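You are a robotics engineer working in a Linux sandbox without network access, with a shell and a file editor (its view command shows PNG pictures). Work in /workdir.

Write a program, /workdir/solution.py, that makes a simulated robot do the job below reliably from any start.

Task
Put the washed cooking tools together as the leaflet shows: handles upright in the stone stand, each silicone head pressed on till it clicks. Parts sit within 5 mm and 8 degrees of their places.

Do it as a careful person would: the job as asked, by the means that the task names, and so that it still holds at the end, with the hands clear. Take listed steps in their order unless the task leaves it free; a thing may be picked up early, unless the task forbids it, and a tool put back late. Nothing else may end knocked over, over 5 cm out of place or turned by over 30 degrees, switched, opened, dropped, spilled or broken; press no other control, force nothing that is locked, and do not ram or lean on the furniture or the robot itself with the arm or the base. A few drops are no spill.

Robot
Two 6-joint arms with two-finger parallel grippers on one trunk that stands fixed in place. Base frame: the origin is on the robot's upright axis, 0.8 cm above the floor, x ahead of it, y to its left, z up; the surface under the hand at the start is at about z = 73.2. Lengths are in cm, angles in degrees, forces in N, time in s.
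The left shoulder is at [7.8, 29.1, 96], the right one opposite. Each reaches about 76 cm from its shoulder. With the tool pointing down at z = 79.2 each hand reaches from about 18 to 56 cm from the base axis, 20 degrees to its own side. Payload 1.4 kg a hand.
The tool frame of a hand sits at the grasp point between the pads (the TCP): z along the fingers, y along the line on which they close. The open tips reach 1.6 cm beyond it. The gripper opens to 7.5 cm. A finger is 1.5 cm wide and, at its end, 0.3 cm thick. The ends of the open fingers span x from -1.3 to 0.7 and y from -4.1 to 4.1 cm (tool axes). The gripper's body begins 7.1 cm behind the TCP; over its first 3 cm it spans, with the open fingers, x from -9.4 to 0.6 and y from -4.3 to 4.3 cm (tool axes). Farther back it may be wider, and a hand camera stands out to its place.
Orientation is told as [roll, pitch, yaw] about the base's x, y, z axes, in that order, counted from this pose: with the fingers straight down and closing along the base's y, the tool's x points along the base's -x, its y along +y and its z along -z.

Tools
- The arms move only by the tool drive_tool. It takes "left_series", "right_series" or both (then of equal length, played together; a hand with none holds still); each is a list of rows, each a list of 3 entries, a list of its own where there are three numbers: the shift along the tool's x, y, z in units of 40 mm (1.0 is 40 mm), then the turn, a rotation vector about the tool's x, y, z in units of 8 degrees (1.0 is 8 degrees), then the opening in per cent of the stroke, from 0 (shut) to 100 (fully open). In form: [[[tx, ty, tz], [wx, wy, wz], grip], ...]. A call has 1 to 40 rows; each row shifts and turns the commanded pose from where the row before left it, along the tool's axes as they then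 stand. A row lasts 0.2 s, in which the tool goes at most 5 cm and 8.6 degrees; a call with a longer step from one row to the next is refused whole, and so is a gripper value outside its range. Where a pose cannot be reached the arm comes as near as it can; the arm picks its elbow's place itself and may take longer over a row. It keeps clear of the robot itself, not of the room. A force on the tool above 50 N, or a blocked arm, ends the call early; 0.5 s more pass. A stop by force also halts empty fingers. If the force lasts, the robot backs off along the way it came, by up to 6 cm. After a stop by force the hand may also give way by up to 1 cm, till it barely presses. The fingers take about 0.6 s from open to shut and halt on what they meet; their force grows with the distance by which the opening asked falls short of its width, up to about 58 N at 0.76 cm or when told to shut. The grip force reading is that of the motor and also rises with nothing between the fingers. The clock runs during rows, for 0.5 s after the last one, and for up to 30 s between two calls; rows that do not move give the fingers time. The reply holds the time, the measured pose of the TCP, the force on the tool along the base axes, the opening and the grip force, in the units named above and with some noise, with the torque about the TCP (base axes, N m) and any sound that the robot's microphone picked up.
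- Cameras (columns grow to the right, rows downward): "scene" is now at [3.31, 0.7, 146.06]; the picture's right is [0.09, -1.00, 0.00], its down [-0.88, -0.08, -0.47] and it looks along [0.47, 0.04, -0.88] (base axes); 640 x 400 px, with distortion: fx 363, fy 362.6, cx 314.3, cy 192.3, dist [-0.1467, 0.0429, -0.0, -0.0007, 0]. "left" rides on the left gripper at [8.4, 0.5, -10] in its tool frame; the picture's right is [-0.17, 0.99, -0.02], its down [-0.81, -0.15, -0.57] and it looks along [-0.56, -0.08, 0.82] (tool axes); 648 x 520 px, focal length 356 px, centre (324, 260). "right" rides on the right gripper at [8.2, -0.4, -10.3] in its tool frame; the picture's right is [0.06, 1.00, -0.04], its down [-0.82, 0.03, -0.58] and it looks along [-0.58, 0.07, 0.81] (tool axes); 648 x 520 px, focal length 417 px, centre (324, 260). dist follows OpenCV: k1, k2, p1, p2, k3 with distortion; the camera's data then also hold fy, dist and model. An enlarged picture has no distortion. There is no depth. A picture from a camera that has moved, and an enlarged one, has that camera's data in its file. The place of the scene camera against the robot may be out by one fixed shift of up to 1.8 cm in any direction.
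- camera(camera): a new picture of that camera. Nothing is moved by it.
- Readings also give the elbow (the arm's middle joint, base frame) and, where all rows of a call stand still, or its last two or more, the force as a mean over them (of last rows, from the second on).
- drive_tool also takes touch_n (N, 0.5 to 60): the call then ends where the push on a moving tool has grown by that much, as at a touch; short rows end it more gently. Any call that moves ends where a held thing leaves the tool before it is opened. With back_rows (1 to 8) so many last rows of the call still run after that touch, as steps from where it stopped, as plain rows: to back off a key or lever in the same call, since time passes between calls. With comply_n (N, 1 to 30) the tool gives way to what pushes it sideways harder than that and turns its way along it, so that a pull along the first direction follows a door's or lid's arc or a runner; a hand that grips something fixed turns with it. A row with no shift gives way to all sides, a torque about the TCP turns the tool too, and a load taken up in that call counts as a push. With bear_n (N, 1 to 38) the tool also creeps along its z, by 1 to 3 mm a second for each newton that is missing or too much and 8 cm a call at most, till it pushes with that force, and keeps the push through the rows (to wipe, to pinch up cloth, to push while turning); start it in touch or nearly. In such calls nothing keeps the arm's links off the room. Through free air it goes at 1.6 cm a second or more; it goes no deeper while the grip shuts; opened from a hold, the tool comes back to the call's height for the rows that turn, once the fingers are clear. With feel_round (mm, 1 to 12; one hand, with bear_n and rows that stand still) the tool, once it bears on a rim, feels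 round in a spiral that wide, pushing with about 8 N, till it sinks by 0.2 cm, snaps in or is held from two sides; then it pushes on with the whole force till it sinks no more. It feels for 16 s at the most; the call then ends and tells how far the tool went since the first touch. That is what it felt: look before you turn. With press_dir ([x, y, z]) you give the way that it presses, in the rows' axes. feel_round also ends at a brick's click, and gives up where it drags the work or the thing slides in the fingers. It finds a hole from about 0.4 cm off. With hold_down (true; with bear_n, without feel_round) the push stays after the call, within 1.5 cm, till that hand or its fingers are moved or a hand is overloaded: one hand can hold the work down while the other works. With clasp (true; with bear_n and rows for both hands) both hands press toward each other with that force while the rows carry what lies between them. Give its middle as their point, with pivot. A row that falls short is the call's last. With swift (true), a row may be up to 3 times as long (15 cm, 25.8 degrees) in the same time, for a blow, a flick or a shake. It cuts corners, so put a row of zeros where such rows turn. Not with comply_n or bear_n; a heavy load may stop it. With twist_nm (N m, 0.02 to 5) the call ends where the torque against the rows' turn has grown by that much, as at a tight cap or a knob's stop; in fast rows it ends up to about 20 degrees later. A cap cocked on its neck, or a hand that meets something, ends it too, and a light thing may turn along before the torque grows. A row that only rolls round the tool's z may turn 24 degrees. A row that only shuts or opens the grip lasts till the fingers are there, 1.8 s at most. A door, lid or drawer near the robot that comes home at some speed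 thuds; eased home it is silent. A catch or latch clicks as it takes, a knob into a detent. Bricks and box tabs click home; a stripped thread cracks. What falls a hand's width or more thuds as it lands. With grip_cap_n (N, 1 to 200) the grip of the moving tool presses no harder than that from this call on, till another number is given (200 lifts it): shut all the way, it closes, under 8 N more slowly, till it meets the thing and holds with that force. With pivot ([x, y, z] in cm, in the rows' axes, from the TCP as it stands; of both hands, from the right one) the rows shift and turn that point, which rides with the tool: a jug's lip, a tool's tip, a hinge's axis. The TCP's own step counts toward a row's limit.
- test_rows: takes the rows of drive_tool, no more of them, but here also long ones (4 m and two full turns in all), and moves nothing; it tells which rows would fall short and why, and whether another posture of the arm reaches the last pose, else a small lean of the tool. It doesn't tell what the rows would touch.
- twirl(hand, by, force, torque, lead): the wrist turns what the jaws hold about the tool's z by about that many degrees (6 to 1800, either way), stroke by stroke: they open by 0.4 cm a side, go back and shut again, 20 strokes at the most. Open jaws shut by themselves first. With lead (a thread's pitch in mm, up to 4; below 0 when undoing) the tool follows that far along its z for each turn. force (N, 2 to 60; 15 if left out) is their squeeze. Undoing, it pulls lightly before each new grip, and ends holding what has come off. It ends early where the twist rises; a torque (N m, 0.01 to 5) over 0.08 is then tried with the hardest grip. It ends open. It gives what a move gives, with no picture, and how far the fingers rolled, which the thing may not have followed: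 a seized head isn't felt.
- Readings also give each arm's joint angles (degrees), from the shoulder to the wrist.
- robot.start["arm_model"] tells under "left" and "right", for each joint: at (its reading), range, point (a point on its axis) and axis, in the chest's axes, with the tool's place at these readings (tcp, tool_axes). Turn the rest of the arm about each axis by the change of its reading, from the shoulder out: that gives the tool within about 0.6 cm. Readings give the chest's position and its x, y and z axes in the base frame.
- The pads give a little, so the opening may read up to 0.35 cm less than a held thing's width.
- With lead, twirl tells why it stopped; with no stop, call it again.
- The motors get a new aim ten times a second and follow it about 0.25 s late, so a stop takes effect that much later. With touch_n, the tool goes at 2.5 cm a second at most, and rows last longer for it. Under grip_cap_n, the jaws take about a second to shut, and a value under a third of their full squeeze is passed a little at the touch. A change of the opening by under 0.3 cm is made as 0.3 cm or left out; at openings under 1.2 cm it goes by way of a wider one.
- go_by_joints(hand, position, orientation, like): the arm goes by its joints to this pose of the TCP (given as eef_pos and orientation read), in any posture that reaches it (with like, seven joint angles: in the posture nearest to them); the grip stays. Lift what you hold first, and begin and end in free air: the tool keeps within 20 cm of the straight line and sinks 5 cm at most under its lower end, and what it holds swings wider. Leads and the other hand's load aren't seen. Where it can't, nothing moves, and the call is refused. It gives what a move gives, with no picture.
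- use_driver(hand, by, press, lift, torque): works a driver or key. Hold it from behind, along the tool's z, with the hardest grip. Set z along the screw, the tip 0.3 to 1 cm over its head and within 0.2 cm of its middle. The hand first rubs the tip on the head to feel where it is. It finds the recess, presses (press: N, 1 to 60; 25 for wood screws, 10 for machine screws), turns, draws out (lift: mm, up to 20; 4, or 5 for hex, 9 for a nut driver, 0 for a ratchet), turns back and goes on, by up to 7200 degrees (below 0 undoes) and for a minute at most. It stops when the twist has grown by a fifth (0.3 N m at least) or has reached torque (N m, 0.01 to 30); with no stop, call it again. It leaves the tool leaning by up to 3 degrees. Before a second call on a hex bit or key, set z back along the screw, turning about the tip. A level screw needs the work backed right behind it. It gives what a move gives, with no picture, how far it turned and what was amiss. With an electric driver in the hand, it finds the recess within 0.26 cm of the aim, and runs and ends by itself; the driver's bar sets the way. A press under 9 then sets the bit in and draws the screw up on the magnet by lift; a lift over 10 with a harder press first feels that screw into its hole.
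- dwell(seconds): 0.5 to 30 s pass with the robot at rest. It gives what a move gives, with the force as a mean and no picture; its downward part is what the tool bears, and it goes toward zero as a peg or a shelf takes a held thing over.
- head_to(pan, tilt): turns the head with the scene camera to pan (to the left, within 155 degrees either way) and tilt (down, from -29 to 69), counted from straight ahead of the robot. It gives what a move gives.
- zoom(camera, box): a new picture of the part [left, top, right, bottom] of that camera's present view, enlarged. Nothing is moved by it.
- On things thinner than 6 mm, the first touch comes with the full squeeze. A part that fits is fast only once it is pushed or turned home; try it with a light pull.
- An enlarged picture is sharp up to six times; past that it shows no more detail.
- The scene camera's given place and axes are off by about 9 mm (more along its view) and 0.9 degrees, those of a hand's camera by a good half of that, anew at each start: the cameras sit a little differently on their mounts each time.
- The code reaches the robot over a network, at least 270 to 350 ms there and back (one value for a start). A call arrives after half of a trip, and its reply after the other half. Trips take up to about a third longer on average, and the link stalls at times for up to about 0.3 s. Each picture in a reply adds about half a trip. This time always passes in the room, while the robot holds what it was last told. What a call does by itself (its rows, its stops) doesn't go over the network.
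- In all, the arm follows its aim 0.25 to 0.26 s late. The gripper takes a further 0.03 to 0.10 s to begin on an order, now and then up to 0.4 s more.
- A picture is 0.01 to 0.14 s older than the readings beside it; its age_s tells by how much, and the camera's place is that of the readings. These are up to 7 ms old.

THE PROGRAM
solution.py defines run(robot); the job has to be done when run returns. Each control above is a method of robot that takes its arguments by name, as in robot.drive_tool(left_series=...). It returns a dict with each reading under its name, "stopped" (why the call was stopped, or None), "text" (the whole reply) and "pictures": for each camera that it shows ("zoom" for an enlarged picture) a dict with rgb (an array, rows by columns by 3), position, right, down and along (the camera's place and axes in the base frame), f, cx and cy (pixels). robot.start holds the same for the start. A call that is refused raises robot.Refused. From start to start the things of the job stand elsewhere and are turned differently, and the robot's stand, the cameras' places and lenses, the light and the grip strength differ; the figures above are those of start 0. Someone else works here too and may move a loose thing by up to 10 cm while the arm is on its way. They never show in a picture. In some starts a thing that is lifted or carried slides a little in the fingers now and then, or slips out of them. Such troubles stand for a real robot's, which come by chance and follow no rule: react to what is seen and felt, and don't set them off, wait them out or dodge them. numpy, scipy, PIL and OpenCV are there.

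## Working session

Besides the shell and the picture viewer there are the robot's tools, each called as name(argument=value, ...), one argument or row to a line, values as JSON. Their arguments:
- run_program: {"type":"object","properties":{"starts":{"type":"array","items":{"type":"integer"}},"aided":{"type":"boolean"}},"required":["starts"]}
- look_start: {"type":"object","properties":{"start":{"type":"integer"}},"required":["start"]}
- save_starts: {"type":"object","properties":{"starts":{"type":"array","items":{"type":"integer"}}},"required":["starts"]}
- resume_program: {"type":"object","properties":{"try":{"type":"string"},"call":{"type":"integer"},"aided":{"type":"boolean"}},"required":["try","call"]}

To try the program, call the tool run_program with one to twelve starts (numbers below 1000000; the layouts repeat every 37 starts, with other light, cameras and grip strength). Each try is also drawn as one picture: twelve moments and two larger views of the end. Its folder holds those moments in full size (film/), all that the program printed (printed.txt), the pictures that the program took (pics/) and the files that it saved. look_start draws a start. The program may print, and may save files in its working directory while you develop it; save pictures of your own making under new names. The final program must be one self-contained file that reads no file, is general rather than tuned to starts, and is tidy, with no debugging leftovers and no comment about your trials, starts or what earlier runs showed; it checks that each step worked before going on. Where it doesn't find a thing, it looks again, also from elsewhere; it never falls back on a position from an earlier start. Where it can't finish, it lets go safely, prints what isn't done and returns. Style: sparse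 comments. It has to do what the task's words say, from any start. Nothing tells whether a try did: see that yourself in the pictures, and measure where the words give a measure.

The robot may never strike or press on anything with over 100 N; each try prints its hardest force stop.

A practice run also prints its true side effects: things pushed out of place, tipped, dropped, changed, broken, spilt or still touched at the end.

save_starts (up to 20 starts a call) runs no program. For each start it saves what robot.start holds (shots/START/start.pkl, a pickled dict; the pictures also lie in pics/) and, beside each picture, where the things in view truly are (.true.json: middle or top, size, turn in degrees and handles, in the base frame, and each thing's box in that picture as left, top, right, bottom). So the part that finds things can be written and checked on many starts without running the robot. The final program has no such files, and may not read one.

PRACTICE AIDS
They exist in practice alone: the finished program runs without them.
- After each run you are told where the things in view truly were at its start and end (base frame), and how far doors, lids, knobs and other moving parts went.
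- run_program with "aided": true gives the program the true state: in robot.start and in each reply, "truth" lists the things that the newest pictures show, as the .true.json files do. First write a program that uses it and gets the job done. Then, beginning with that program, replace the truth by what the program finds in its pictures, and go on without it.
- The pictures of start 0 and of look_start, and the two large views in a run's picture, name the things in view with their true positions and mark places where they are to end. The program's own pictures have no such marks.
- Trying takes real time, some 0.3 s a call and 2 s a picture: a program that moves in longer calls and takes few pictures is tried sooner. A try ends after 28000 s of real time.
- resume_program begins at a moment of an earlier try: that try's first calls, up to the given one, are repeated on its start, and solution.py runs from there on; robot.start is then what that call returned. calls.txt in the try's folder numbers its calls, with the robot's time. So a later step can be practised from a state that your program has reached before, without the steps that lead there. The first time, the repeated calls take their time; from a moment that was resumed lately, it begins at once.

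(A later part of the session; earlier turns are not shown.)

```bash
cd /workdir && cat src/world.py src/space.py
```

```text
from view import *

# ---- What is known: one Kalman filter over the robot's errors and the things' poses ----

SLACK = np.diag([0.1, 0.1, 0.1, 0.25, 0.25, 0.25]) ** 2
LINK_SHARES = np.vstack([np.linspace(np.eye(7)[a], np.eye(7)[b], n) for a, b, n in ((1, 2, 5), (3, 4, 7), (5, 6, 3))])
LINK_RADII = np.array([5, 4.5, 4.5, 4.5, 5.5, 5, 4.2, 3.8, 3.8, 3.8, 3.8, 4.4, 3.6, 3.6, 3.6])[:, None]


class World:
    def __init__(self, start):
        self.value, self.index, self.P = {}, {}, np.zeros((0, 0))
        self.holder, self.joints, self.opening, self.gripped = {}, {}, {}, {}
        self.cast = {camera: np.zeros(2) for camera in ("scene", *SIDE)}
        self.assume("scale", np.ones(1), np.diag([0.05]) ** 2)
        self.assume("scene", np.eye(4), spread([1.2, 1.2, 1.8], 0.8))
        for hand in SIDE:
            mount = inv(read_pose(start, hand)) @ camera_pose(start["pictures"][hand])
            self.assume((hand, "eye"), mount, spread(0.4, 0.35))
            self.assume((hand, "offset"), np.zeros(6), np.diag([0.7, 0.7, 0.7, 2.3, 2.3, 2.8]) ** 2)
            self.assume((hand, "base"), np.zeros(3), np.eye(3))
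            self.assume((hand, "sag"), np.array([0.035, 0.08]), np.diag([0.04, 0.25]) ** 2)
            self.assume((hand, "slack"), np.zeros(6), SLACK)
            self.joints[hand], self.opening[hand] = ik(hand, read_pose(start, hand)), start[hand + "_gripper_width"]

    def assume(self, key, value, covariance):
        if key not in self.index:
            self.index[key] = slice(len(self.P), len(self.P) + len(covariance))
            self.P = block_diag(self.P, covariance)
        at = self.index[key]
        self.value[key], self.P[at], self.P[:, at] = value, 0.0, 0.0
        self.P[at, at] = covariance

    def put(self, name, T, cm, degrees, holder=None, pivot=np.eye(4)):
        """Takes a thing to be at a pose on its holder, give or take so much along and about the pivot's axes."""
        self.holder[name] = holder
        self.assume(name, T, spread(cm, degrees, pivot))

    def blur(self, key, covariance):
        self.P[self.index[key], self.index[key]] += covariance

    def read(self, reply):
        for hand in SIDE:
            q, at = ik(hand, read_pose(reply, hand)), self.index[hand, "slack"]
            kept = np.exp(-norm(q - self.joints[hand]) / 60)
            self.value[hand, "slack"] = self.value[hand, "slack"] * kept
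            self.P[at] *= kept
            self.P[:, at] *= kept
            self.blur((hand, "slack"), SLACK * (1 - kept ** 2))
            self.joints[hand], self.opening[hand] = q, reply[hand + "_gripper_width"]

    @property
    def scale(self):
        return self.value["scale"][0]

    @property
    def table(self):
        return self.value["stand"][2, 3] - STAND_HEIGHT * self.scale

    def size(self, shape):
        return self.scale if shape.scaled else 1.0

    def shape(self, name, view):
        """What a hand or thing looks like in a view: silicone gives in the grip."""
        if name in SIDE:
            return Fingers(view.opening[name])
        shape, hand = copy.copy(SHAPES[name]), self.holder[name]
        if name in HEADS and hand in SIDE:
            squash = np.clip(1 - (view.opening[hand] + 0.13) / (0.97 * self.gripped[hand]), 0, 1 / 3)
            shape.vertices = shape.vertices * (1 - squash * self.value[name][1, :3] ** 2)
        return shape

    def joint_error(self, hand, q, fresh=True):
        """True less read joint angles, and how they depend on the state."""
        terms = {"offset": np.eye(6), "slack": np.eye(6) * fresh,
                 "sag": weight_torques(hand, q)[:, None] * np.repeat(np.eye(2), 3, 0)}
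        J = np.zeros((6, len(self.P)))
        for key, term in terms.items():
            J[:, self.index[hand, key]] = term
        return sum(term @ self.value[hand, key] for key, term in terms.items()), J

    def frame(self, name, view=None):
        """Pose of a hand or thing, and how it depends on the state."""
        if name in SIDE:
            q = (view or self).joints[name]
            error, J = self.joint_error(name, q, norm(q - self.joints[name]) < 2)
            J = jacobian(name, q + error, -self.value[name, "base"]) @ J
            J[:3, self.index[name, "base"]] = np.eye(3)
            return shift(self.value[name, "base"]) @ fk(name, q + error), J
        if name is None:
            return np.eye(4), np.zeros((6, len(self.P)))
        return self.mounted(name, *self.frame(self.holder[name], view))

    def mounted(self, key, T, J):
        J[:, self.index[key]] = adjoint(T @ self.value[key])
        return T @ self.value[key], J

    def eye(self, view):
        if view.camera in SIDE:
            return self.mounted((view.camera, "eye"), *self.frame(view.camera, view))
        return self.mounted("scene", view.nominal, np.zeros((6, len(self.P))))

    def place(self, name):
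        return self.frame(name)[0]

    def doubt(self, name, other, point):
        """The level direction in which a point is least sure between two things, as long as the deviation."""
        J = (adjoint(shift(-point)) @ (self.frame(name)[1] - self.frame(other)[1]))[:2]
        variances, directions = np.linalg.eigh(J @ self.P @ J.T)
        return np.append(directions[:, 1], 0) * np.sqrt(variances[1])

    def hand_to(self, name, holder):
        """From now on the thing moves with that hand or thing, or with none."""
        (T, J), (base, base_J), at = self.frame(name), self.frame(holder), self.index[name]
        F = np.eye(len(self.P))
        F[at] = adjoint(inv(T)) @ (J - base_J)
        self.value[name], self.holder[name], self.P = inv(base) @ T, holder, F @ self.P @ F.T

    def forget(self, name):
        for rider in [thing for thing, holder in self.holder.items() if holder == name]:
            self.forget(rider)
        self.holder.pop(name, None)

    def lying(self):
        return [name for name, holder in self.holder.items() if holder not in SIDE]

    def held(self, hand):
        return next((name for name, holder in self.holder.items() if holder == hand), None)

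    def correct(self, step):
        for key, at in self.index.items():
            if self.value[key].ndim == 1:
                self.value[key] = self.value[key] + step[at]
                continue
            self.value[key], A = self.value[key] @ nudge(step[at]), adjoint(inv(nudge(step[at])))
            self.P[at] = A @ self.P[at]
            self.P[:, at] = self.P[:, at] @ A.T

    def gripper(self, hand, opening=None):
        return gripper_spheres(self.opening[hand] if opening is None else opening, self.value[hand, "eye"][:3, 3])

    def reach(self, hand, T):
        """Joint readings at which the tool truly has these poses, but for sag and slack."""
        return ik(hand, shift(-self.value[hand, "base"]) @ T) - self.value[hand, "offset"]

    def spheres(self, hand, q, on_tool):
        points, _, T = links(hand, q + self.value[hand, "offset"])
        centres = LINK_SHARES @ points
        arm = np.concatenate([centres, np.broadcast_to(LINK_RADII, centres.shape[:-1] + (1,))], -1)
        return np.concatenate([arm, carry(T, on_tool)], -2) + np.append(self.value[hand, "base"], 0)

    def boxes(self, names):
        """Poses and half sizes of these things' boxes."""
        poses, halves = [np.zeros((0, 4, 4))], [np.zeros((0, 3))]
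        for name in names:
            boxes = SHAPES[name].boxes * self.size(SHAPES[name])
            poses.append(self.place(name) @ shift(boxes[:, 0]))
            halves.append(boxes[:, 1])
        return np.concatenate(poses), np.concatenate(halves)


def hidden(lens, points, spheres, boxes):
    """Which points a sphere or box hides from the lens."""
    rays, centres = points - lens, spheres[:, :3] - lens
    along, lengths = rays @ centres.T, dot(rays, rays)[:, None]
    t = np.clip(along / lengths, 0, 1)
    behind = (dot(centres, centres) - 2 * t * along + t * t * lengths < (spheres[:, 3] + 0.25) ** 2).any(1)
    back, halves = inv(boxes[0]), boxes[1][:, None] + 0.08
    origin = apply(back, lens[None])
    way = apply(back, points) - origin + 1e-9
    near, far = (-np.sign(way) * halves - origin) / way, (np.sign(way) * halves - origin) / way
    return behind | (near.max(2).clip(0) < far.min(2).clip(None, 1)).any(0)


class Sight:
    """A thing's outline in one view, as it depends on seven corrections: shift, turn and size."""

    def __init__(self, world, view, name):
        self.view, self.shape = view, world.shape(name, view)
        (self.lens, lens_J), (T, J) = world.eye(view), world.frame(name, view)
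        self.M, self.size = inv(self.lens) @ T, world.size(self.shape)
        self.B = np.vstack([adjoint(inv(T)) @ (J - lens_J), np.eye(1, len(world.P)) * self.shape.scaled])
        self.noise = block_diag(spread(0.02, 0.15), (0.01 if isinstance(self.shape, Part) else 0.003) ** 2)
        if view.camera in SIDE and norm(view.joints[view.camera] - world.joints[view.camera]) >= 2:
            A = adjoint(inv(T)) @ jacobian(view.camera, view.joints[view.camera])
            self.noise[:6, :6] += A @ SLACK @ A.T
        self.spheres = np.vstack([world.spheres(hand, view.joints[hand], world.gripper(hand, view.opening[hand])[
            2 * len(FINGER_SPHERES) * (hand == name):-5 if hand == view.camera else None]) for hand in SIDE])
        self.boxes = world.boxes(thing for thing in world.holder if thing not in (name, "board", "leaflet"))
        self.trace(np.zeros(7))

    def trace(self, d):
        M, size = self.M @ nudge(d), self.size + d[6]
        points, normals = self.shape.contour(self.view, M @ np.diag([size, size, size, 1]))
        keep = thin_out(normals, min(170, len(normals) // 2))
        keep = keep[~hidden(self.lens[:3, 3], apply(self.lens @ M, points[keep] * size), self.spheres, self.boxes)]
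        self.points, self.normals, self.at = points[keep], normals[keep], d.copy()
        arms = self.points @ M[:3, :3].T
        seen = arms * size + M[:3, 3]
        moves = np.concatenate([np.broadcast_to(self.M[:3, :3].T, (len(keep), 3, 3)),
                                np.cross(M[:3, :3].T, arms[:, None] * size), arms[:, None]], 1)
        self.pixels, self.zoom = self.view.project(seen), self.view.f / seen[:, 2]
        self.D = (moves[..., :2] - moves[..., 2:] * (seen[:, :2] / seen[:, 2:])[:, None]) * self.zoom[:, None, None]
        self.A = dot(self.D, self.normals[:, None])

    def sweep(self, C):
        """Coarse search over the outline's shift and its likeliest change of form; gives offsets and their grain."""
        mean = self.D.mean(0)
        root = np.linalg.cholesky(C)
        form = np.einsum("nkc,kj->ncj", self.D - mean, root).reshape(-1, 7)
        _, sizes, modes = np.linalg.svd(form / np.sqrt(len(self.D)), full_matrices=False)
        mode = root @ modes[0]
        rest = mean.T @ (C - np.outer(mode, mode)) @ mean + np.eye(2)
        reach = min(3.5 * np.sqrt(np.linalg.eigvalsh(rest)[1]), 250)
        shrink = int(np.clip(max(reach / 30, min(sizes[1], self.zoom.mean() / 4)), 2, 8))
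        maps, few, best = EdgeMaps(self.view, self.shape.colour, shrink), slice(None, None, len(self.D) // 70 + 1), []
        count = int(min(3 * sizes[0] / shrink, 8))
        for amount in np.arange(-count, count + 1) * 3 / max(count, 1):
            moved = np.einsum("nkc,k->nc", self.D, mode * amount)
            scores, shifts = maps.slide((self.pixels + moved)[few], self.normals[few], reach)
            scores = scores - 0.006 * (amount ** 2 + dot(shifts @ inv(rest), shifts))
            best.append((scores.max(), dot(moved + shifts[scores.argmax()], self.normals)))
        return max(best, key=lambda found: found[0])[1], shrink


class Fit:
    """The pose of one thing that best suits its outlines in some views."""

    def __init__(self, world, views, name, rounds=5):
        self.world, self.quality, self.qualities, self.surprise = world, 0.0, [], 0.0
        self.sights = [s for s in (Sight(world, view, name) for view in views) if len(s.points) >= 20]
        self.count = sum(len(s.points) for s in self.sights)
        if not self.sights:
            return
        self.B = np.vstack([s.B for s in self.sights])
        self.S = self.B @ world.P @ self.B.T + block_diag(*[s.noise for s in self.sights])
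        self.slots = [slice(7 * i, 7 * i + 7) for i in range(len(self.sights))]
        self.d, self.C = np.zeros(len(self.S)), self.S
        grains = [self.locate(s, at) for s, at in zip(self.sights, self.slots)]
        for n in range(rounds):
            self.refine([3 * grain * 0.6 ** n for grain in grains])
        self.surprise, self.gain = self.d @ inv(self.S) @ self.d, world.P @ self.B.T @ inv(self.S)
        self.quality = np.average(self.qualities, weights=[len(s.points) + 1 for s in self.sights])

    def locate(self, s, at):
        if self.d[at].any():
            s.trace(self.d[at])
        if len(s.points) < 10 or dot(s.A @ self.C[at, at], s.A).max() < 6:
            return 2
        offsets, grain = s.sweep(self.C[at, at])
        H, g, weight = np.zeros_like(self.S), np.zeros(len(self.S)), 10 / len(offsets) / grain ** 2
        H[at, at], g[at] = weight * s.A.T @ s.A, weight * s.A.T @ offsets
        self.C = inv(inv(self.C) + H)
        self.d = self.d + self.C @ g
        return grain

    def refine(self, reaches):
        found, self.qualities = [], [0.0] * len(self.sights)
        for n, (s, at, reach) in enumerate(zip(self.sights, self.slots, reaches)):
            s.trace(self.d[at])
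            if len(s.points) >= 10:
                sigma = np.hypot(0.5, 0.025 * s.zoom)
                offsets, clear = s.view.edges(s.shape.colour, s.pixels, s.normals, max(reach, 3.5 * sigma.mean(), 3))
                found.append((n, s, at, offsets + s.A @ s.at, clear, sigma, np.maximum(sigma, reach / 5)))
        for _ in range(3):
            H, g = inv(self.S), np.zeros(len(self.S))
            for n, s, at, target, clear, sigma, width in found:
                miss = target - s.A @ self.d[at]
                weights = clear / (1 + (miss / width / 3) ** 2) ** 2 / width ** 2 * min(1, 40 / len(miss))
                H[at, at] += s.A.T @ (s.A * weights[:, None])
                g[at] += s.A.T @ (weights * target)
                s.good = ramp(clear, 0.1, 0.5) * ramp(abs(miss) / sigma, 3.5, 2)
                self.qualities[n] = s.good.mean()
            self.C = inv(H)
            self.d = self.C @ g

    def accept(self):
        P = self.world.P - self.gain @ (self.S - self.C) @ self.gain.T
        self.world.P = (P + P.T) / 2
        self.world.correct(self.gain @ self.d)
from world import *

# ---- Keeping clear ----

TABLE_GUESS = 73.7
MARGIN = 3.0
SWING = np.array([0.9, 0.9, 0.8, 0.55, 0.5, 0.3])
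RANDOM = np.random.default_rng(0)


class Trouble(Exception):
    pass


def box_distances(spheres, boxes):
    """Distance from each box to each sphere."""
    back, halves = np.float32(inv(boxes[0])), np.float32(boxes[1])
    centres = np.float32(spheres[..., :3]).reshape(-1, 3).T
    x, y, z = (abs(back[:, i, :3] @ centres + back[:, i, 3:]) - halves[:, i:i + 1] for i in range(3))
    gaps = np.sqrt(x.clip(0) ** 2 + y.clip(0) ** 2 + z.clip(0) ** 2) + np.maximum(np.maximum(x, y), z).clip(None, 0)
    return gaps.reshape(len(halves), *spheres.shape[:-1]) - spheres[..., 3]


def box_gaps(spheres, boxes):
    return box_distances(spheres, boxes).min(0, initial=99)


def sphere_gap(a, b):
    p, q = a[..., :3], b[..., :3]
    squares = dot(p, p)[..., :, None] + dot(q, q)[..., None, :] - 2 * p @ np.swapaxes(q, -1, -2)
    return (np.sqrt(squares.clip(0)) - a[..., :, None, 3] - b[..., None, :, 3]).min((-1, -2))


def slab(low, high):
    return shift([(np.add(low, high)) / 2]), np.array([np.subtract(high, low) / 2])


def joined(*boxes):
    return tuple(np.concatenate(column) for column in zip(*boxes))


def surroundings(world, ignore=(), floor=0.0):
    """Boxes of the table (raised by floor), the trunk, the edge of the work area and all that lies about."""
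    table, middle = (world.table, world.value["stand"][1, 3]) if "stand" in world.holder else (TABLE_GUESS, 0.0)
    free = world.lying()
    racks = [(pose(p=[world.value[name][:3, 3] - UP * (0.6 * world.scale + 2)]), np.array([[11.0, 8.0, 2.0]]))
             for name in free if name in HANDLES and abs(world.value[name][2, 2]) < 0.04]
    return joined(slab((0, -150, 0), (200, 150, table + floor)), slab((-40, -7, 0), (9, 7, 170)),
                  slab((-40, -42, 0), (13, 42, 90)), slab((-40, -200, 0), (200, min(middle - 68, -55), 200)),
                  world.boxes(name for name in free if name not in ignore), *racks)


def laden(world, hand):
    name = world.held(hand)
    load = [carry(world.value[name], SHAPES[name].spheres * world.scale)] if name else []
    return np.vstack(load + [world.gripper(hand)])


class Space:
    """Clearance of one arm from some boxes, from itself and, if asked, from the other arm as it stands."""

    def __init__(self, world, hand, boxes, on_tool=None, alone=False):
        self.world, self.hand, self.boxes, other = world, hand, boxes, OTHER[hand]
        self.on_tool = laden(world, hand) if on_tool is None else on_tool
        self.other = None if alone else world.spheres(other, world.joints[other], laden(world, other))

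    def gaps(self, q):
        """One gap for each obstacle, along the first axis."""
        spheres = self.world.spheres(self.hand, q, self.on_tool)
        gaps = [*box_distances(spheres[..., 2:, :], self.boxes).min(-1),
                sphere_gap(spheres[..., :10, :], spheres[..., len(LINK_RADII):, :])]
        return np.array(gaps if self.other is None else gaps + [sphere_gap(spheres, self.other)])

    def gap(self, q):
        return self.gaps(q).min(0)

    def path(self, goal):
        """Corners of a free way in joint space; it comes near an obstacle only where one of its ends does."""
        ends = np.array([self.world.joints[self.hand], goal])
        tight = self.gaps(ends)
        tight = tight - 0.2 * abs(tight).clip(0.1, 3)

        def passes(a, b, slope):
            line = np.linspace(a, b, int(norm((b - a) * SWING) / 1.2) + 2)
            for q in (line[len(line) // 8::len(line) // 4 + 1], line):
                away = (norm((q[:, None] - ends) * SWING) - 4).clip(0)
                if (self.gaps(q) < (tight[:, None] + slope * away).min(-1).clip(None, MARGIN)).any():
                    return False
            return True

        for slope in (0.3, 0.12, 0.03):
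            test = functools.partial(passes, slope=slope)
            corners = list(ends) if test(*ends) else connect(ends, test)
            if corners:
                return corners
        raise Trouble(f"no free way for the {self.hand} arm")


def connect(ends, passes):
    """Grows two trees toward each other."""
    low = np.maximum(ends.min(0) - [30, 35, 35, 70, 70, 70], LIMITS[:, 0] + 9)
    high = np.minimum(ends.max(0) + [30, 25, 25, 70, 70, 70], LIMITS[:, 1] - 9)
    trees = [[[end]] for end in ends]

    def nearest(tree, q):
        return tree[norm((np.array([branch[-1] for branch in tree]) - q) * SWING).argmin()]

    for n in range(700):
        q = RANDOM.uniform(low, high)
        branch = nearest(trees[n % 2], q)
        q = branch[-1] + (q - branch[-1]) * min(1, RANDOM.uniform(4, 25) / norm((q - branch[-1]) * SWING))
        if passes(branch[-1], q):
            trees[n % 2].append(branch + [q])
            rest = nearest(trees[1 - n % 2], q)
            if passes(q, rest[-1]):
                return shortened((branch + [q] + rest[::-1])[::1 - 2 * (n % 2)], passes)
    return None


def shortened(corners, passes):
    for _ in range(3):
        fine = [q for a, b in zip(corners, corners[1:]) for q in np.linspace(a, b, 4)[1:]]
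        corners = corners[:1]
        while fine:
            n = next((n for n in range(len(fine) - 1, 0, -1) if passes(corners[-1], fine[n])), 0)
            corners, fine = corners + [fine[n]], fine[n + 1:]
        corners.reverse()
    return corners[::-1]


def way_out(world, hand):
    """The end of a short straight move that gets a hand clear, unless it is clear already."""
    T, space = world.place(hand), Space(world, hand, surroundings(world))
    best = space.gap(world.joints[hand]), None
    if best[0] < 2:
        for way in unit([UP, -T[:3, 2], UP - T[:3, 2]]):
            poses = shift(np.outer(np.linspace(0.5, 6, 12), way)) @ T
            joints = world.reach(hand, poses)
            gaps = space.gap(joints)
            if leeway(joints).min() > 1 and (gaps.mean() + 3 * gaps.min()) / 4 > best[0]:
                best = (gaps.mean() + 3 * gaps.min()) / 4, poses[-1]
    return best[1]


def viewpoint(world, hand, targets, nearest, cost, floor=7.0, shun=None):
    """Joint angles from which the hand's camera sees the targets; cost(joints, lines of sight) chooses among them."""
    n, middle, other = 8000, targets.mean(0), OTHER[hand]
    azimuth, slope = RANDOM.uniform(0, 360, n), RANDOM.uniform(5, 85, n)
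    R = turn(UP, azimuth) @ turn(LEFT, 90 + slope) @ turn(UP, RANDOM.uniform(0, 360, n))
    lenses = pose(R @ turn(AHEAD, -17), middle - R[..., 2] * RANDOM.uniform(nearest, 50, (n, 1)))
    q = world.reach(hand, lenses @ inv(world.value[hand, "eye"]))
    usable = leeway(q) > 10
    q, lenses = q[usable], lenses[usable]
    space = Space(world, hand, surroundings(world, floor=floor))
    spheres = world.spheres(other, world.joints[other], world.gripper(other)) if shun is None else shun
    boxes = world.boxes(name for name in world.lying()
                        if name != "board" and box_gaps(np.append(middle, 0)[None], world.boxes([name]))[0] > 1)
    found = []
    for rank, i in enumerate(np.argsort(cost(q, middle - lenses[:, :3, 3]))):
        if space.gap(q[i]) > 3 and sphere_gap(world.spheres(hand, q[i], space.on_tool), spheres) > 6:
            found.append((hidden(lenses[i, :3, 3], targets, spheres, boxes).mean() + rank / len(q) / 2, i))
            if len(found) >= 60 or min(found)[0] <= rank / len(q) / 2:
                break
    return q[min(found)[1]] if found else None
```

```bash
cd /workdir && cat dev/snap.sh dev/tr.sh dev/build.py; cat dev/wrap.py; ls runs | tail -12; ls dev
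```

```text
#!/bin/bash
# freeze src+dev for the next run, so that edits do not disturb it and replays stay possible
d=/workdir/old/v$1; rm -rf $d; mkdir -p $d; cp /workdir/src/*.py $d/
for f in wrap harness dbg mock1 mont; do sed "s#'/workdir/src','/workdir/dev'#'$d'#" /workdir/dev/$f.py > $d/$f.py; done
printf "import sys;sys.path[:0]=['$d']\nimport wrap\ndef run(robot): wrap.go(robot,pics=True)\n" > /workdir/solution.py
#!/bin/bash
# tr.sh run from to [grep -v pattern]
awk -v a=$2 -v b=$3 '($1>=a && $1<=b)' /workdir/runs/$1/trace.txt | grep -v "${4:-zzzz}" | sed "s/{'stops so far[^}]*}//; s/  */ /g" | cut -c1-${W:-130}
"""Builds the single file: python dev/build.py [out]"""
import re,sys
parts=[]
for n in 'kin shapes view world space rig find route scout job'.split():
    s=open(f'/workdir/src/{n}.py').read()
    s=re.sub(r'^from \w+ import \*\n+','',s)
    s=s.replace('    def note(self, name):\n        pass\n\n','');s=re.sub(r' *self\.note\(name\)\n','',s)
    parts.append(s.strip('\n'))
open(sys.argv[1] if len(sys.argv)>1 else '/workdir/solution.py','w').write('\n\n\n'.join(parts)+'\n')
"""Dev wrapper: logs every call, traces the job, draws the fits."""
import sys,time,traceback,os
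sys.path[:0]=['/workdir/src','/workdir/dev']
import numpy as np,cv2
import job,find,world as W,rig as RG
from job import *
from harness import Logged,End
from dbg import draw,mont
from mock1 import desc
def go(robot,out='.',replay=None,upto=None,pics=False):
    R=Logged(robot,replay,upto);f=open(out+'/trace.txt','w');J=job.Job(R);w=J.world;t0=time.time()
    def log(*a): print('%4d %5.0f'%(R.n,R.time),*a,file=f,flush=True)
    F0=Fit.__init__;A0=Fit.accept
    def init(fit,world,views,name,*a):
        F0(fit,world,views,name,*a)
        if world is not w: return
        log('   fit',name,' '.join('%s%d:%.2f'%(s.view.camera[0],len(s.points),q) for s,q in zip(fit.sights,fit.qualities)),'S%.0f'%fit.surprise)
        if pics and fit.sights:
            os.makedirs(out+'/fits',exist_ok=True);cv2.imwrite(out+'/fits/%04d_%s.jpg'%(R.n,name.replace(' ','')),mont([draw(v,fit.sights,'%d %s'%(R.n,v.camera)) for v in views],min(3,len(views)),560))
    Fit.__init__=init
    T0=Trouble.__init__
    Trouble.__init__=lambda s,m:(T0(s,m),log('TROUBLE',m))[0]
    def traced(cls,n):
        g=getattr(cls,n)
        def h(s,*a,**k):
            if n=='take':
                log('TAKE',a[0],a[1],desc(w,a[1],a[2]));r=g(s,*a,**k);log('GRIP width %.2f read %.2f force %.0f'%(a[2].width,w.opening[a[0]],s.rig.reply[a[0]+'_gripper_force']));return r
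            if n=='check_hold':
                r=g(s,*a,**k);D=w.value[a[0]]@J.grasp.pose;log('  HOLD',D[:3,3],np.degrees(rotvec(D)).round(1));return r
            log(n.upper(),*[x for x in a if isinstance(x,(str,list,tuple))]);return g(s,*a,**k)
        setattr(cls,n,h)
    for n in ('pick','take','pass_on','enter','put_down','press','let_go','grip_again','withdraw','survey','find_parts','find_stand','search_hand','watch','check_hold','catch_up'):
        traced(job.Job if hasattr(job.Job,n) else Scout,n)
    d0=RG.Rig.drive;known=set(R.start)
    def drive(s,hand,joints,**o):
        gp=Space(w,hand,surroundings(w)).gap(np.array(joints)) if len(joints)>9 and 'stand' in w.holder else None
        try: return d0(s,hand,joints,**o)
        finally:
            r=s.reply;ex={k:v for k,v in r.items() if k not in known and 'allow a turn' not in k and k!='truth' and 'mean' not in k}
            log('      .',hand[0],len(joints),np.round(r[hand+'_eef_pos'],1),'lag',s.aim[hand]-w.joints[hand],'F',r[hand+'_contact_force'],'g',r[hand+'_gripper_width'],'' if gp is None else 'GAP %.1f %.1f@%d %.1f'%(gp[0],gp.min(),gp.argmin(),gp[-1]),ex or '',r['stopped'] or '')
    RG.Rig.drive=drive
    def note(s,name):
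        D=inv(s.seat(name))@w.place(name);D=D@pose(turn(UP,180*(D[0,0]<0)));log('  MISS',name,s.offset(name),np.degrees(rotvec(D)).round(1),'doubt %.3f'%norm(w.doubt(name,s.base(name),apply(w.place(name),foot(w,name)))))
    job.Job.note=note
    try: J.work();J.finish()
    except End as e: log('END',e)
    except Exception: log(traceback.format_exc());print(traceback.format_exc()[-300:])
    print('calls',R.n,'pics',R.pics,'robot',R.time,'real',round(time.time()-t0),'cpu',round(time.process_time()))
    return J
if __name__=='__main__':
    d=sys.argv[1];os.makedirs('/workdir/view/rp',exist_ok=True);os.system('rm -rf /workdir/view/rp/fits')
    J=go(None,'/workdir/view/rp',f'/workdir/runs/{d}/log.pkl',int(sys.argv[2]) if len(sys.argv)>2 else None,True)
016_start0
016_start1
016_start3
016_start4
017_start0
017_start1
017_start2
017_start3
017_start4
017_start5
017_start6
017_start7
__pycache__
a1.py
a2.py
a3.py
a4.py
build.py
cal0.py
cal1.py
cal2.py
col.py
dbg.py
e1.py
e2.py
e3.py
e4.py
e5.py
e6.py
ed.py
exp_base.py
fing.py
harness.py
kin0.py
lag.py
lag2.py
lag3.py
lowfits.py
mock0.py
mock1.py
mont.py
osc.py
reach.py
rp.py
shape.py
snap.sh
sol_dev.py
t1.py
t2.py
t3.py
t4.py
t5.py
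t6.py
t7.py
t8.py
tab.py
tr.sh
w1.pkl
w3.pkl
w4.pkl
w7.pkl
w8.pkl
w9.pkl
wrap.py
```

```bash
cd /workdir && grep -n "TAKE\|GRIP\|TROUBLE\|PRESS\|PUT_DOWN" runs/017_start4/trace.txt | cut -d: -f2- | cut -c1-140 | tail -50; cat runs/017_start4/printed.txt | tail -20
```

```text
  51   126 TAKE left handle 4 w3.3/90d
  62   141 GRIP width 2.00 read 1.84 force 58
  67   151 TAKE right handle 4 w14.6/45d
  80   169 GRIP width 2.02 read 1.84 force 58
 108   208 PRESS handle 4
 119   233 TAKE left handle 3 w3.4/90d
 130   247 GRIP width 2.00 read 1.88 force 58
 135   257 TAKE right handle 3 w14.6/45d
 147   272 GRIP width 2.02 read 1.88 force 58
 214   345 PRESS handle 3
 225   369 TAKE left handle 1 w3.2/105d
 236   384 GRIP width 2.00 read 1.88 force 58
 241   394 TAKE right handle 1 w14.6/45d
 253   409 GRIP width 2.02 read 1.88 force 58
 278   439 PRESS handle 1
 290   462 TAKE left handle 2 w3.2/105d
 300   475 GRIP width 2.00 read 1.88 force 58
 305   487 TAKE right handle 2 w14.6/45d
 317   502 GRIP width 2.01 read 1.88 force 58
 343   534 PRESS handle 2
 355   560 TAKE right pink w6.0/60d
 365   574 GRIP width 6.10 read 5.84 force 58
 392   605 PRESS pink
 424   654 TAKE left green w6.1/60d
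 438   675 TROUBLE stopped in row 2 (left hand): the held thing left the tool
 440   679 TROUBLE the grip on green did not take
 447   689 TAKE left green w6.1/60d
 458   707 TROUBLE stopped in row 1 (left hand): the held thing left the tool
 460   711 TROUBLE the grip on green did not take
 466   719 TROUBLE not where it was: green
 484   752 TAKE right green t5.7/30d
 494   766 GRIP width 0.77 read 0.72 force 58
 499   775 TAKE left green w5.7/150d
 512   794 GRIP width 5.76 read 4.76 force 55
 522   806 TROUBLE green has slid in the fingers
 530   822 TAKE right green w0.8/75d
 543   847 TROUBLE green has slid in the fingers
 551   866 TAKE right green w0.8/75d
 564   892 TROUBLE green has slid in the fingers
 572   909 TAKE right green w0.9/75d
 585   932 TROUBLE green has slid in the fingers
 593   950 TAKE right green w0.8/90d
 606   972 TROUBLE green has slid in the fingers
 614   988 TAKE right green w0.9/75d
 627  1012 TROUBLE green has slid in the fingers
 635  1030 TAKE right green w0.8/75d
 648  1052 TROUBLE green has slid in the fingers
 649  1058 PUT_DOWN green
Setback: the grip on green did not take
Setback: the grip on green did not take
Setback: not where it was: green
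Setback: green has slid in the fingers
Setback: green has slid in the fingers
Setback: green has slid in the fingers
Setback: green has slid in the fingers
Setback: green has slid in the fingers
Setback: green has slid in the fingers
Setback: green has slid in the fingers
Not fitted: green, yellow, blue
calls 656 pics 306 robot 1078.1 real 1568 cpu 109
```

```bash
cd /workdir && cat src/shapes.py; cat dev/mock1.py
```

```text
from kin import *

# ---- Shapes of the things and of the gripper, at nominal size ----

# Cross-sections: height, width, thickness, squareness.
NECK = [[0, 2.61, 1.61, 2.8], [1.93, 2.69, 1.6, 2.9]]
PROFILES = {
    "handle": [[0, 1.35, .79, 4], [.25, 1.9, 1.19, 4], [16, 1.92, 1.21, 4], [16.01, 1.39, .53, 8],
               [18.52, 1.38, .52, 8], [18.78, 1, .23, 8]],
    "pink": NECK + [[2.55, 3, 1.54, 3.1], [3.4, 4.29, 1.36, 2.85], [4.37, 5.41, 1.03, 2.75], [5.62, 5.76, .78, 2.8],
                    [7, 5.82, .58, 2.8], [8.39, 5.44, .44, 2.6], [9.11, 4.7, .37, 2.4], [9.57, 3.35, .25, 2.2],
                    [9.74, 2.02, .18, 2.4]],
    "green": NECK + [[2.61, 2.89, 1.59, 2.9], [3.42, 3.89, 1.39, 2.6], [4.23, 4.95, .86, 2.8], [5.01, 5.28, .69, 2.9],
                     [7.01, 5.62, .42, 4.5], [9.59, 5.82, .32, 3.2], [9.75, 5.3, .12, 4.8]],
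    "yellow": NECK + [[2.79, 2.92, 1.5, 3.1], [3.93, 3.26, 1.17, 3], [5.96, 3.34, .77, 2.9], [8.58, 3.32, .49, 2.9],
                      [9.29, 2.84, .31, 3], [9.69, 1.49, .14, 2.9]],
    "blue": NECK + [[2.32, 2.8, 1.55, 3], [3.08, 3.98, 1.49, 2.8], [3.71, 4.16, 1.45, 2.8], [4.44, 4.18, 1.35, 3],
                    [4.59, 3.85, 1.16, 6.6], [8.42, 3.78, 1.08, 6.8], [8.62, 3.72, .89, 6.4]]}
HEADS = ("pink", "green", "yellow", "blue")
HANDLES = tuple(f"handle {n}" for n in range(1, 5))
PARTS = HANDLES + HEADS
TENON, HOLE_DEPTH, PITCH, STAND_HEIGHT, BOARD_HEIGHT = 2.78, 3.4, 7.2, 4.2, 1.2
SQUARE = np.array([[-1, -1, 0], [1, -1, 0], [1, 1, 0], [-1, 1, 0]], float)
CUBE = np.array(list(itertools.product((-1.0, 1.0), repeat=3)))
# A finger's sections: z, front x, back x, inner y, outer y at the front and at the back.
FINGER = np.array([[1.33, .59, -.28, 0, .16, .16], [1.24, .69, -.47, -.03, .21, .2], [0, .78, -1.65, 0, .38, .43],
                   [-1.5, .76, -2.72, .01, .66, .69], [-3, .78, -3.86, .06, 1.27, 1.29],
                   [-4.5, .78, -5.41, .19, 1.91, 1.49]])


def beads(first, last, radius, count):
    return np.column_stack([np.linspace(first, last, count), np.full(count, radius)])


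def carry(T, spheres):
    centres = apply(T, spheres[:, :3])
    return np.concatenate([centres, np.broadcast_to(spheres[:, 3:], centres.shape[:-1] + (1,))], -1)


FINGER_SPHERES = np.vstack([beads((back, r, z), (0.78 - r, r, z), r, count) for z, r, back, count in [
    (1.13, .2, -.3, 3), (.55, .24, -.9, 4), (-.2, .28, -1.5, 4), (-1, .35, -2, 4), (-2, .5, -2.6, 4),
    (-3.1, .7, -3.3, 4), (-4.5, .95, -4.7, 4), (-6.2, 1.3, -8.1, 5)]])
BODY_SPHERES = np.vstack([beads((x, -3, -8.7), (x, 3, -8.7), 1.9, 4) for x in (-0.9, -4.4, -7.9)]
                         + [beads((-4.4, 0, -11.5), (-4.4, 0, -17), 3.3, 3)])


def gripper_spheres(opening, lens):
    """Fingers, body, and last the five of the camera on its stalk."""
    finger = FINGER_SPHERES + [0, opening / 2, 0, 0]
    stalk = beads((1.5, 0, -12), lens + [-1, 0, -2], 1.1, 4)
    return np.vstack([finger, finger * [1, -1, 1, 1], BODY_SPHERES, stalk, np.r_[lens + [0.6, 0, -0.9], 1.9]])


class Shape:
    """Convex pieces for the silhouette, and boxes (middle, half size) for keeping clear."""

    def __init__(self, colour, vertices, pieces=None, boxes=(), scaled=True):
        self.colour, self.vertices, self.scaled = colour, np.array(vertices, float), scaled
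        self.pieces = pieces or [np.arange(len(vertices))]
        self.boxes = np.array(boxes, float).reshape(-1, 2, 3)
        self.grain = max(0.22, norm(self.vertices).max() / 50)

    def contour(self, view, T):
        """Points of the shape that lie on its outline in a view, and the outline's normals there."""
        seen = apply(T, self.vertices)
        pixels = view.project(seen)
        mask = np.zeros(view.size[::-1], np.uint8)
        hulls = [piece[cv2.convexHull(np.float32(pixels[piece]), returnPoints=False).ravel()]
                 for piece in self.pieces if seen[piece, 2].min() > 2.0]
        if not hulls:
            return np.zeros((0, 3)), np.zeros((0, 2))
        for hull in hulls:
            cv2.fillConvexPoly(mask, np.int32(np.clip(pixels[hull], -2e4, 2e4) * 16), 1, shift=4)
        a, b = np.concatenate(hulls), np.concatenate([np.append(hull[1:], hull[0]) for hull in hulls])
        length = norm(pixels[b] - pixels[a]) + 1e-9
        run = np.cumsum(length)
        at = np.arange(0.0, run[-1], max(1.5, run[-1] / 2500))
        e = np.searchsorted(run, at)
        a, b, w = a[e], b[e], ((run[e] - at) / length[e])[:, None]
        normals = (pixels[b] - pixels[a])[:, ::-1] * [1, -1] / length[e, None]
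        points = self.vertices[a] * w + self.vertices[b] * (1 - w)
        probe = view.project(apply(T, points)) + 1.8 * normals
        keep = np.flatnonzero(view.shows(probe))
        keep = keep[mask[tuple(np.round(probe[keep]).astype(int).T[::-1])] == 0]
        return points[keep], normals[keep]


def ring(z, width, thickness, squareness):
    circle = np.round([np.cos(np.arange(24) * np.pi / 12), np.sin(np.arange(24) * np.pi / 12)], 9).T
    return np.insert(np.sign(circle) * abs(circle) ** (2 / squareness) * [width / 2, thickness / 2], 2, z, axis=1)


class Part(Shape):
    """A handle or head: z runs from the butt or socket to the tip, x across the width, from its middle."""

    def __init__(self, colour):
        self.profile = np.array(PROFILES[colour], float)
        self.length = self.profile[-1, 0]
        self.profile[:, 0] -= self.length / 2
        rings = [ring(*section) for section in self.profile]
        heights = np.arange(-self.length / 2, self.length / 2, 0.3)
        self.skin = np.vstack([ring(z, *section) for z, section in zip(heights, self.section(heights).T)])
        cuts = np.array([0, 16.02, self.length] if colour == "handle" else [0, 2.4, 3.4, 5, self.length])
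        boxes = []
        for low, high in zip(cuts - self.length / 2, cuts[1:] - self.length / 2):
            width, thickness = self.section(np.linspace(low, high, 12)).max(1)[:2]
            boxes.append([[0, 0, (low + high) / 2], [width / 2, thickness / 2, (high - low) / 2]])
        pieces = [np.arange(24 * i, 24 * i + 48) for i in range(len(rings) - 1)]
        super().__init__(colour, np.vstack(rings), pieces, boxes)
        heights = np.linspace(0.7 - self.length / 2, self.length / 2 - 0.4, int(self.length / 1.25))
        self.spheres = np.vstack([beads((t / 2 - w / 2, 0, z), (w / 2 - t / 2, 0, z), max(t / 2, 0.35), 2 + int(w / 3))
                                  for z, (w, t, _) in zip(heights, self.section(heights).T)])

    def section(self, z):
        return np.array([np.interp(z, self.profile[:, 0], column) for column in self.profile.T[1:]])


class Stand(Shape):
    """The stone stand, from the middle of its top; the dark of its holes counts as outline."""

    def __init__(self):
        half = np.array([15, 4, STAND_HEIGHT / 2])
        rounding = 0.3 * unit((CUBE[1:] + 1) / 2)
        corners = [corner * (half - 0.3 + rounding) - half * UP for corner in CUBE]
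        super().__init__("grey", np.vstack(corners), boxes=[[-half * UP, half]])
        self.holes = np.outer(np.arange(4) - 1.5, AHEAD) * PITCH

    def contour(self, view, T):
        found = [[rows[::len(rows) // 200 + 1] for rows in super().contour(view, T)]]
        for hole in self.holes:
            rims = [hole + SQUARE * [1.157, 0.806, 0], hole + SQUARE * [0.977, 0.626, 0] - 0.29 * UP]
            drawn = [np.float32(view.project(apply(T, rim))) for rim in rims]
            for rim, own, other in zip(rims, drawn, drawn[::-1]):
                points = np.vstack([rim * w + np.roll(rim, 1, 0) * (1 - w) for w in np.linspace(0.25, 0.75, 9)])
                normals = unit((own - np.roll(own, 1, 0))[:, ::-1] * [1, -1])
                normals = np.tile(normals * np.sign(dot(normals, own.mean(0) - own))[:, None], (9, 1))
                pixels = view.project(apply(T, points))
                keep = view.shows(pixels) & [cv2.pointPolygonTest(other, tuple(p), False) >= 0 for p in pixels]
                found.append((points[keep], normals[keep]))
        return tuple(np.vstack(column) for column in zip(*found))


class Fingers(Shape):
    def __init__(self, opening):
        rings = [[(front, side * (opening / 2 + inner), z), (back, side * (opening / 2 + inner), z),
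                  (back, side * (opening / 2 + rear), z), (front, side * (opening / 2 + fore), z)]
                 for side in (-1, 1) for z, front, back, inner, fore, rear in FINGER]
        pieces = [np.arange(4 * i, 4 * i + 8) for i in range(len(rings) - 1) if i != len(FINGER) - 1]
        super().__init__(None, np.vstack(rings), pieces, scaled=False)

    def contour(self, view, T):
        points, normals = super().contour(view, T)
        return points[points[:, 2] > -4.3], normals[points[:, 2] > -4.3]


SHEET = np.array([[-21, 6.8, 13.2], [21, 6.8, 13.2], [21, -6.8, -13.2], [-21, -6.8, -13.2]])
SHAPES = {name: Part(name.split()[0]) for name in HEADS + HANDLES}
SHAPES["stand"] = Stand()
SHAPES["leaflet"] = Shape("grey", SHEET, scaled=False, boxes=[
    [[0, 2.9 + 1.36 * n, 5.3 * (n - 2)], [21.3, 9.7 - 1.36 * n, 2.65]] for n in range(5)])
SHAPES["board"] = Shape(None, (CUBE - UP) * [9, 9, BOARD_HEIGHT / 2], boxes=[
    [-UP * BOARD_HEIGHT / 2, [9, 9, BOARD_HEIGHT / 2]]] + [[4.5 * at + 0.8 * UP, [0.6, 0.6, 0.8]] for at in SQUARE])
from dbg import *
from route import *
import json
def mock(s):
    d=pickle.load(open(f'shots/{s}/start.pkl','rb'));w=World(d);th={}
    for c in ['scene','left','right']:
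        for t in json.load(open(f'shots/{s}/pics/000_{c}.true.json'))['things']: th[(t['name'],tuple(t['centre']))]=t
    th=list(th.values());S=[t for t in th if 'stand' in t['name']][0];k=S['size'][0]/30;w.value['scale'][0]=k
    w.put('stand',pose(turn(UP,S['yaw']%180-180),S['centre'][:2]+[S['foot_top_z'][1]]),.1,.1);hs=iter(HANDLES)
    w.put('leaflet',pose(turn(UP,-90),[max(68,S['centre'][0]+abs(np.cos(np.radians(S['yaw'])))*15+13),S['centre'][1],w.table+13.2]),.1,.1)
    for t in th:
        n=t['name'].split()[0];T=pose(turn(UP,t['yaw'])@turn(AHEAD,t['tilt']),t['centre'])
        if n=='pegged': w.put('board',pose(T[:3,:3],t['centre'][:2]+[w.table+1.2*k]),.1,.1)
        if n=='beech': w.put(next(hs),pose(turn(UP,t['yaw'])@turn(AHEAD,-90),t['centre']),.1,.1)
        if n in HEADS: w.put(n,T,.1,.1)
    w.joints=dict(PARKED);return w
def seat(w,name,i):
    k=w.scale;h=(SHAPES[HANDLES[0]].length/2-HOLE_DEPTH) if name in HANDLES else SHAPES[HANDLES[0]].length-HOLE_DEPTH-TENON+SHAPES[name].length/2
    return w.place('stand')@shift((SHAPES['stand'].holes[i]+UP*h)*k)
def desc(w,n,g):
    T=g.pose;return '%s%.1f/%.0f%s'%('wt'[int(abs(T[1,1])>.7)],apply(T,[-.3,0,.3])[2]/w.scale+SHAPES[n].length/2,np.degrees(np.arccos(np.clip(-T[2,2],-1,1))),'du'[int(T[2,0]>0)])
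if __name__=='__main__':
  for s in sys.argv[1:]:
    w=mock(s);H=apply(w.place('stand'),SHAPES['stand'].holes);order=[0,1,2,3][::1 if H[0,0]>H[3,0] else -1];o=[];t=time.time()
    for name,i in zip(HANDLES+HEADS,order*2):
        if name not in w.holder: o.append('-');continue
        for ease in (0,1):
            r=Router(w,name,seat(w,name,i),ease);f=r.first_grasp()
            if f: break
        if not f: o.append('%s FAIL(%d,%s)'%(name[:3],len(r.picks((0,0))),[sum(np.isfinite([r.ending(h,g) for g in r.grasps])) for h in SIDE]))
        else:
            c,h,g=f;txt='%s%s %.1f %s:%s'%(name[:1],'!'*ease,c,h[0].upper(),desc(w,name,g))
            while True:
                c,nx=r.onward(h,g,1)
                if not np.isfinite(c): c,nx=r.onward(h,g,2)
                if nx is None: break
                h=OTHER[h];g=nx[1];txt+='>'+desc(w,name,g)
            o.append(txt)
        w.put(name,seat(w,name,i),.1,.1)
    print(s,'%.0fs'%(time.time()-t),' | '.join(o),flush=True)
```

```bash
cd /workdir && W=150 dev/tr.sh 017_start4 497 565; ls runs/017_start4/fits | grep green | sed -n 1,200p | tr '\n' ' '
```

```text
 497 768 fit green r138:0.95 s108:0.92 S1
 497 768 HOLD [0.02 0.01 0.04] [-0.3 -0.2 0.1]
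 497 768 PASS_ON green
 498 773 . r 13 [ 42.9 -16.5 94.7] lag [-0.34 -0.14 0.45 -0.25 -1.15 0.41] F [-1.8, 0.8, -0.1] g 0.72 GAP 3.9 3.9@0 6.7 
 499 775 . l 2 [ 31. 42.1 100. ] lag [-0.03 -0.03 0.03 0.12 -0.17 0.06] F [1.3, 0.7, 0.0] g 7.52 
 499 775 TAKE left green w5.7/150d
 500 780 . l 22 [ 39.7 -10. 94.9] lag [ 0.12 0.48 0.02 -0.78 -0.23 0.4 ] F [0.2, -0.4, 2.9] g 7.52 GAP 6.0 2.6@20 2.7 
 503 780 fit green r120:0.96 s83:0.99 l170:0.93 S25
 503 780 HOLD [0.11 0.05 0.39] [ 1. -0.3 -0.2]
 504 784 . l 4 [39.6 -9.7 95.6] lag [ 0.1 -0.09 0.08 -0.61 0.08 0.43] F [1.1, -1.2, 0.9] g 7.52 
 505 786 . l 6 [ 40.8 -13.5 95.9] lag [ 0.07 0.4 -0.25 0.22 0.24 0.55] F [-2.3, 3.2, 1.5] g 7.52 
 508 786 fit green r126:0.89 s51:1.00 l170:0.98 S2
 508 786 HOLD [0.1 0.05 0.41] [ 1. -0.2 -0.2]
 509 789 . l 5 [ 41.8 -15.8 95.7] lag [ 0.13 0.18 -0.01 0.21 0.22 0.33] F [-2.6, 3.7, 0.6] g 7.52 
 510 790 . l 1 [ 41.6 -15.9 95.4] lag [0.02 0.11 0.1 0.1 0.17 0.42] F [-0.2, 1.0, 1.2] g 7.52 
 511 792 . l 2 [ 41.7 -15.9 95.4] lag [0.06 0.03 0.04 0.13 0.12 0.28] F [-0.9, 1.0, 1.1] g 6.2 
 512 794 . l 2 [ 41.8 -16. 95.8] lag [-0.11 0.01 0.15 1.2 -0.39 1.43] F [0.3, -0.9, 0.6] g 4.76 
 512 794 GRIP width 5.76 read 4.76 force 55
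 513 795 . r 2 [ 43. -16.7 94.4] lag [-0.25 -0.36 0.69 -0.36 -2.12 0.08] F [-3.2, 0.5, -1.1] g 2.48 
 514 798 . r 10 [ 42.6 -22. 97.7] lag [-0.49 0.13 0.16 0.43 -1.01 -0.74] F [-4.4, 3.2, -0.5] g 2.44 GAP -0.5 -0.6@1 -0.1 
 517 798 fit green l155:0.57 s90:0.50 r160:0.32 S33
 517 798 fit green l158:0.58 s89:0.51 r161:0.34 S30
 517 798 fit green l155:0.70 s91:0.49 r162:0.33 S32
 517 798 SEARCH_HAND green
 518 803 . r 11 [ 31.2 -41.8 99.9] lag [-0.63 -0.44 0.27 -0.01 -0.26 -0.12] F [2.4, -0.3, 1.9] g 2.44 GAP 0.6 0.6@0 6.2 
 518 803 WATCH right
 519 806 . r 10 [ 35. -19.6 99.3] lag [ 0.13 -0.22 0.24 -0.49 -0. 0.55] F [1.7, 1.0, 2.0] g 7.52 GAP 6.3 5.0@8 5.1 
 522 806 fit green l170:0.69 s43:0.56 r157:0.82 S22
 522 806 TROUBLE green has slid in the fingers
 522 806 WITHDRAW
 523 812 . l 2 [ 41.6 -16. 95.5] lag [-0.06 -0.06 0.23 0.48 0.05 -0.24] F [0.9, -0.7, 1.2] g 2.4 
 523 812 CATCH_UP
 527 812 fit stand s21:1.00 s26:1.00 s28:1.00 S0
 527 812 fit handle 1 s30:0.93 s30:0.95 s29:0.98 S10
 527 812 fit handle 2 S0
 527 812 fit handle 3 s68:0.97 s60:0.99 S3
 527 812 fit handle 4 S0
 527 812 fit pink s101:0.97 S2
 527 812 fit yellow S0
 527 812 fit blue s87:0.96 s81:0.95 s83:0.92 S2
 527 812 PASS_ON green
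 528 817 . r 10 [ 31.2 -41.9 100. ] lag [-0.3 0.32 -0.26 0.55 -0. 0.35] F [-2.8, 2.6, -3.0] g 7.52 GAP 5.8 5.8@0 6.2 
 529 820 . l 10 [ 39.1 5. 112.3] lag [-0.04 -0.45 -0.39 0.85 -0.27 0.35] F [4.3, -2.7, -0.5] g 2.4 GAP 6.5 6.5@0 7.4 
 530 822 . r 2 [ 31.1 -41.9 100. ] lag [-0.37 0.18 -0.11 0.33 -0.04 0.3 ] F [-2.4, 1.5, -1.9] g 5.0 
 530 822 TAKE right green w0.8/75d
 531 827 . r 21 [ 32.6 2.7 107.9] lag [ 0.03 -0.49 0.23 -0.33 0.84 0.53] F [-0.5, 0.1, 2.2] g 5.0 GAP 6.3 3.2@14 4.8 
 534 827 fit green l170:0.69 s145:0.54 r165:0.38 S25
 534 827 fit green l169:0.69 s145:0.54 r168:0.39 S23
 534 827 fit green l170:0.58 s144:0.49 r163:0.28 S28
 534 827 SEARCH_HAND green
 535 833 . r 19 [ 31.3 -41.9 100.1] lag [-0.64 -0.15 0.27 0.31 -0.24 -0.24] F [-1.7, 0.2, -2.7] g 5.0 GAP 4.4 3.3@3 6.2 
 535 833 WATCH right
 536 838 . r 16 [ 33.5 1.1 115.5] lag [-0.32 -0.21 -0.15 -0.11 -0.01 0.64] F [-1.2, -3.5, -2.7] g 7.52 GAP 6.2 3.2@12 5.0 
 539 838 WATCH right
 540 847 . r 22 [ 38. -5.5 113.7] lag [-0.54 -0.34 0.07 -0.02 -0.68 -0.18] F [1.2, 1.0, 1.0] g 7.52 GAP 5.2 3.3@17 4.3 
 543 847 TROUBLE green has slid in the fingers
 543 847 WITHDRAW
 544 854 . l 2 [ 39.1 5. 112.3] lag [-0.04 -0.43 -0.42 0.85 -0.38 0.37] F [3.4, -0.6, 0.2] g 2.4 
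 544 854 CATCH_UP
 548 854 fit stand s64:0.97 s41:1.00 s57:0.96 S1
 548 854 fit handle 1 s76:0.96 s74:0.96 s70:0.98 S12
 548 854 fit handle 2 s49:0.99 s48:0.98 s46:1.00 S8
 548 854 fit handle 3 s34:1.00 s32:1.00 S9
 548 854 fit handle 4 s28:1.00 s24:1.00 S3
 548 854 fit pink s52:0.87 S1
 548 854 fit yellow s54:1.00 s77:0.99 S27
 548 854 fit blue s105:0.94 s95:0.94 s94:0.96 S1
 548 854 PASS_ON green
 549 862 . r 24 [ 31.4 -41.8 100.1] lag [-0.98 -0.15 0.33 0.27 -0.52 -0.19] F [0.2, -0.8, 2.3] g 7.52 GAP 4.5 4.5@0 6.2 
 550 864 . l 7 [ 48.1 -8.9 111.1] lag [ 0.09 0.43 -0.73 0.61 0.11 -0.35] F [-5.1, 3.2, -0.4] g 2.4 
 551 866 . r 2 [ 31.2 -41.8 100. ] lag [-0.76 0.03 -0.03 0.34 -0.39 -0.07] F [0.9, 0.1, 1.0] g 5.0 
 551 866 TAKE right green w0.8/75d
 552 870 . r 19 [ 42.3 -12.1 106.8] lag [-0.39 0.22 0.19 -1.37 -0.08 1.43] F [-1.0, 0.1, 1.4] g 5.0 GAP 6.3 3.8@14 4.1 
 555 870 fit green l170:0.68 s154:0.61 r164:0.37 S7
 555 870 fit green l170:0.68 s153:0.62 r167:0.35 S9
 555 870 fit green l170:0.66 s157:0.75 r168:0.29 S14
 555 870 SEARCH_HAND green
 556 877 . r 19 [ 31.2 -41.9 99.9] lag [-0.56 -0.02 -0.22 0.56 -0.22 -0.16] F [0.1, 0.7, -1.4] g 5.0 GAP 4.4 3.8@3 6.2 
 556 877 WATCH right
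 557 881 . r 14 [ 43.2 -16.6 111.3] lag [-0.45 -0.48 0.73 -0.91 -0.63 1.01] F [-2.5, -0.2, -1.6] g 7.52 GAP 6.3 6.3@13 6.3 
 560 881 WATCH right
 561 892 . r 25 [ 43.6 -16.3 113.8] lag [-0.51 -0.03 -0.42 0.66 -0.3 -0.2 ] F [3.8, -0.6, 2.2] g 7.52 GAP 6.3 4.4@19 5.1 
 564 892 TROUBLE green has slid in the fingers
 564 892 WITHDRAW
 565 898 . l 2 [ 48.1 -8.9 111.2] lag [ 0.09 0.44 -0.72 0.59 0.11 -0.35] F [-3.8, 2.9, -1.7] g 2.4 
 565 898 CATCH_UP
0048_green.jpg 0154_green.jpg 0260_green.jpg 0354_green.jpg 0369_green.jpg 0423_green.jpg 0427_green.jpg 0431_green.jpg 0446_green.jpg 0450_green.jpg 0454_green.jpg 0466_green.jpg 0481_green.jpg 0483_green.jpg 0487_green.jpg 0491_green.jpg 0497_green.jpg 0503_green.jpg 0508_green.jpg 0517_green.jpg 0522_green.jpg 0534_green.jpg 0555_green.jpg 0576_green.jpg 0585_green.jpg 0597_green.jpg 0618_green.jpg 0639_green.jpg 0648_green.jpg 
```

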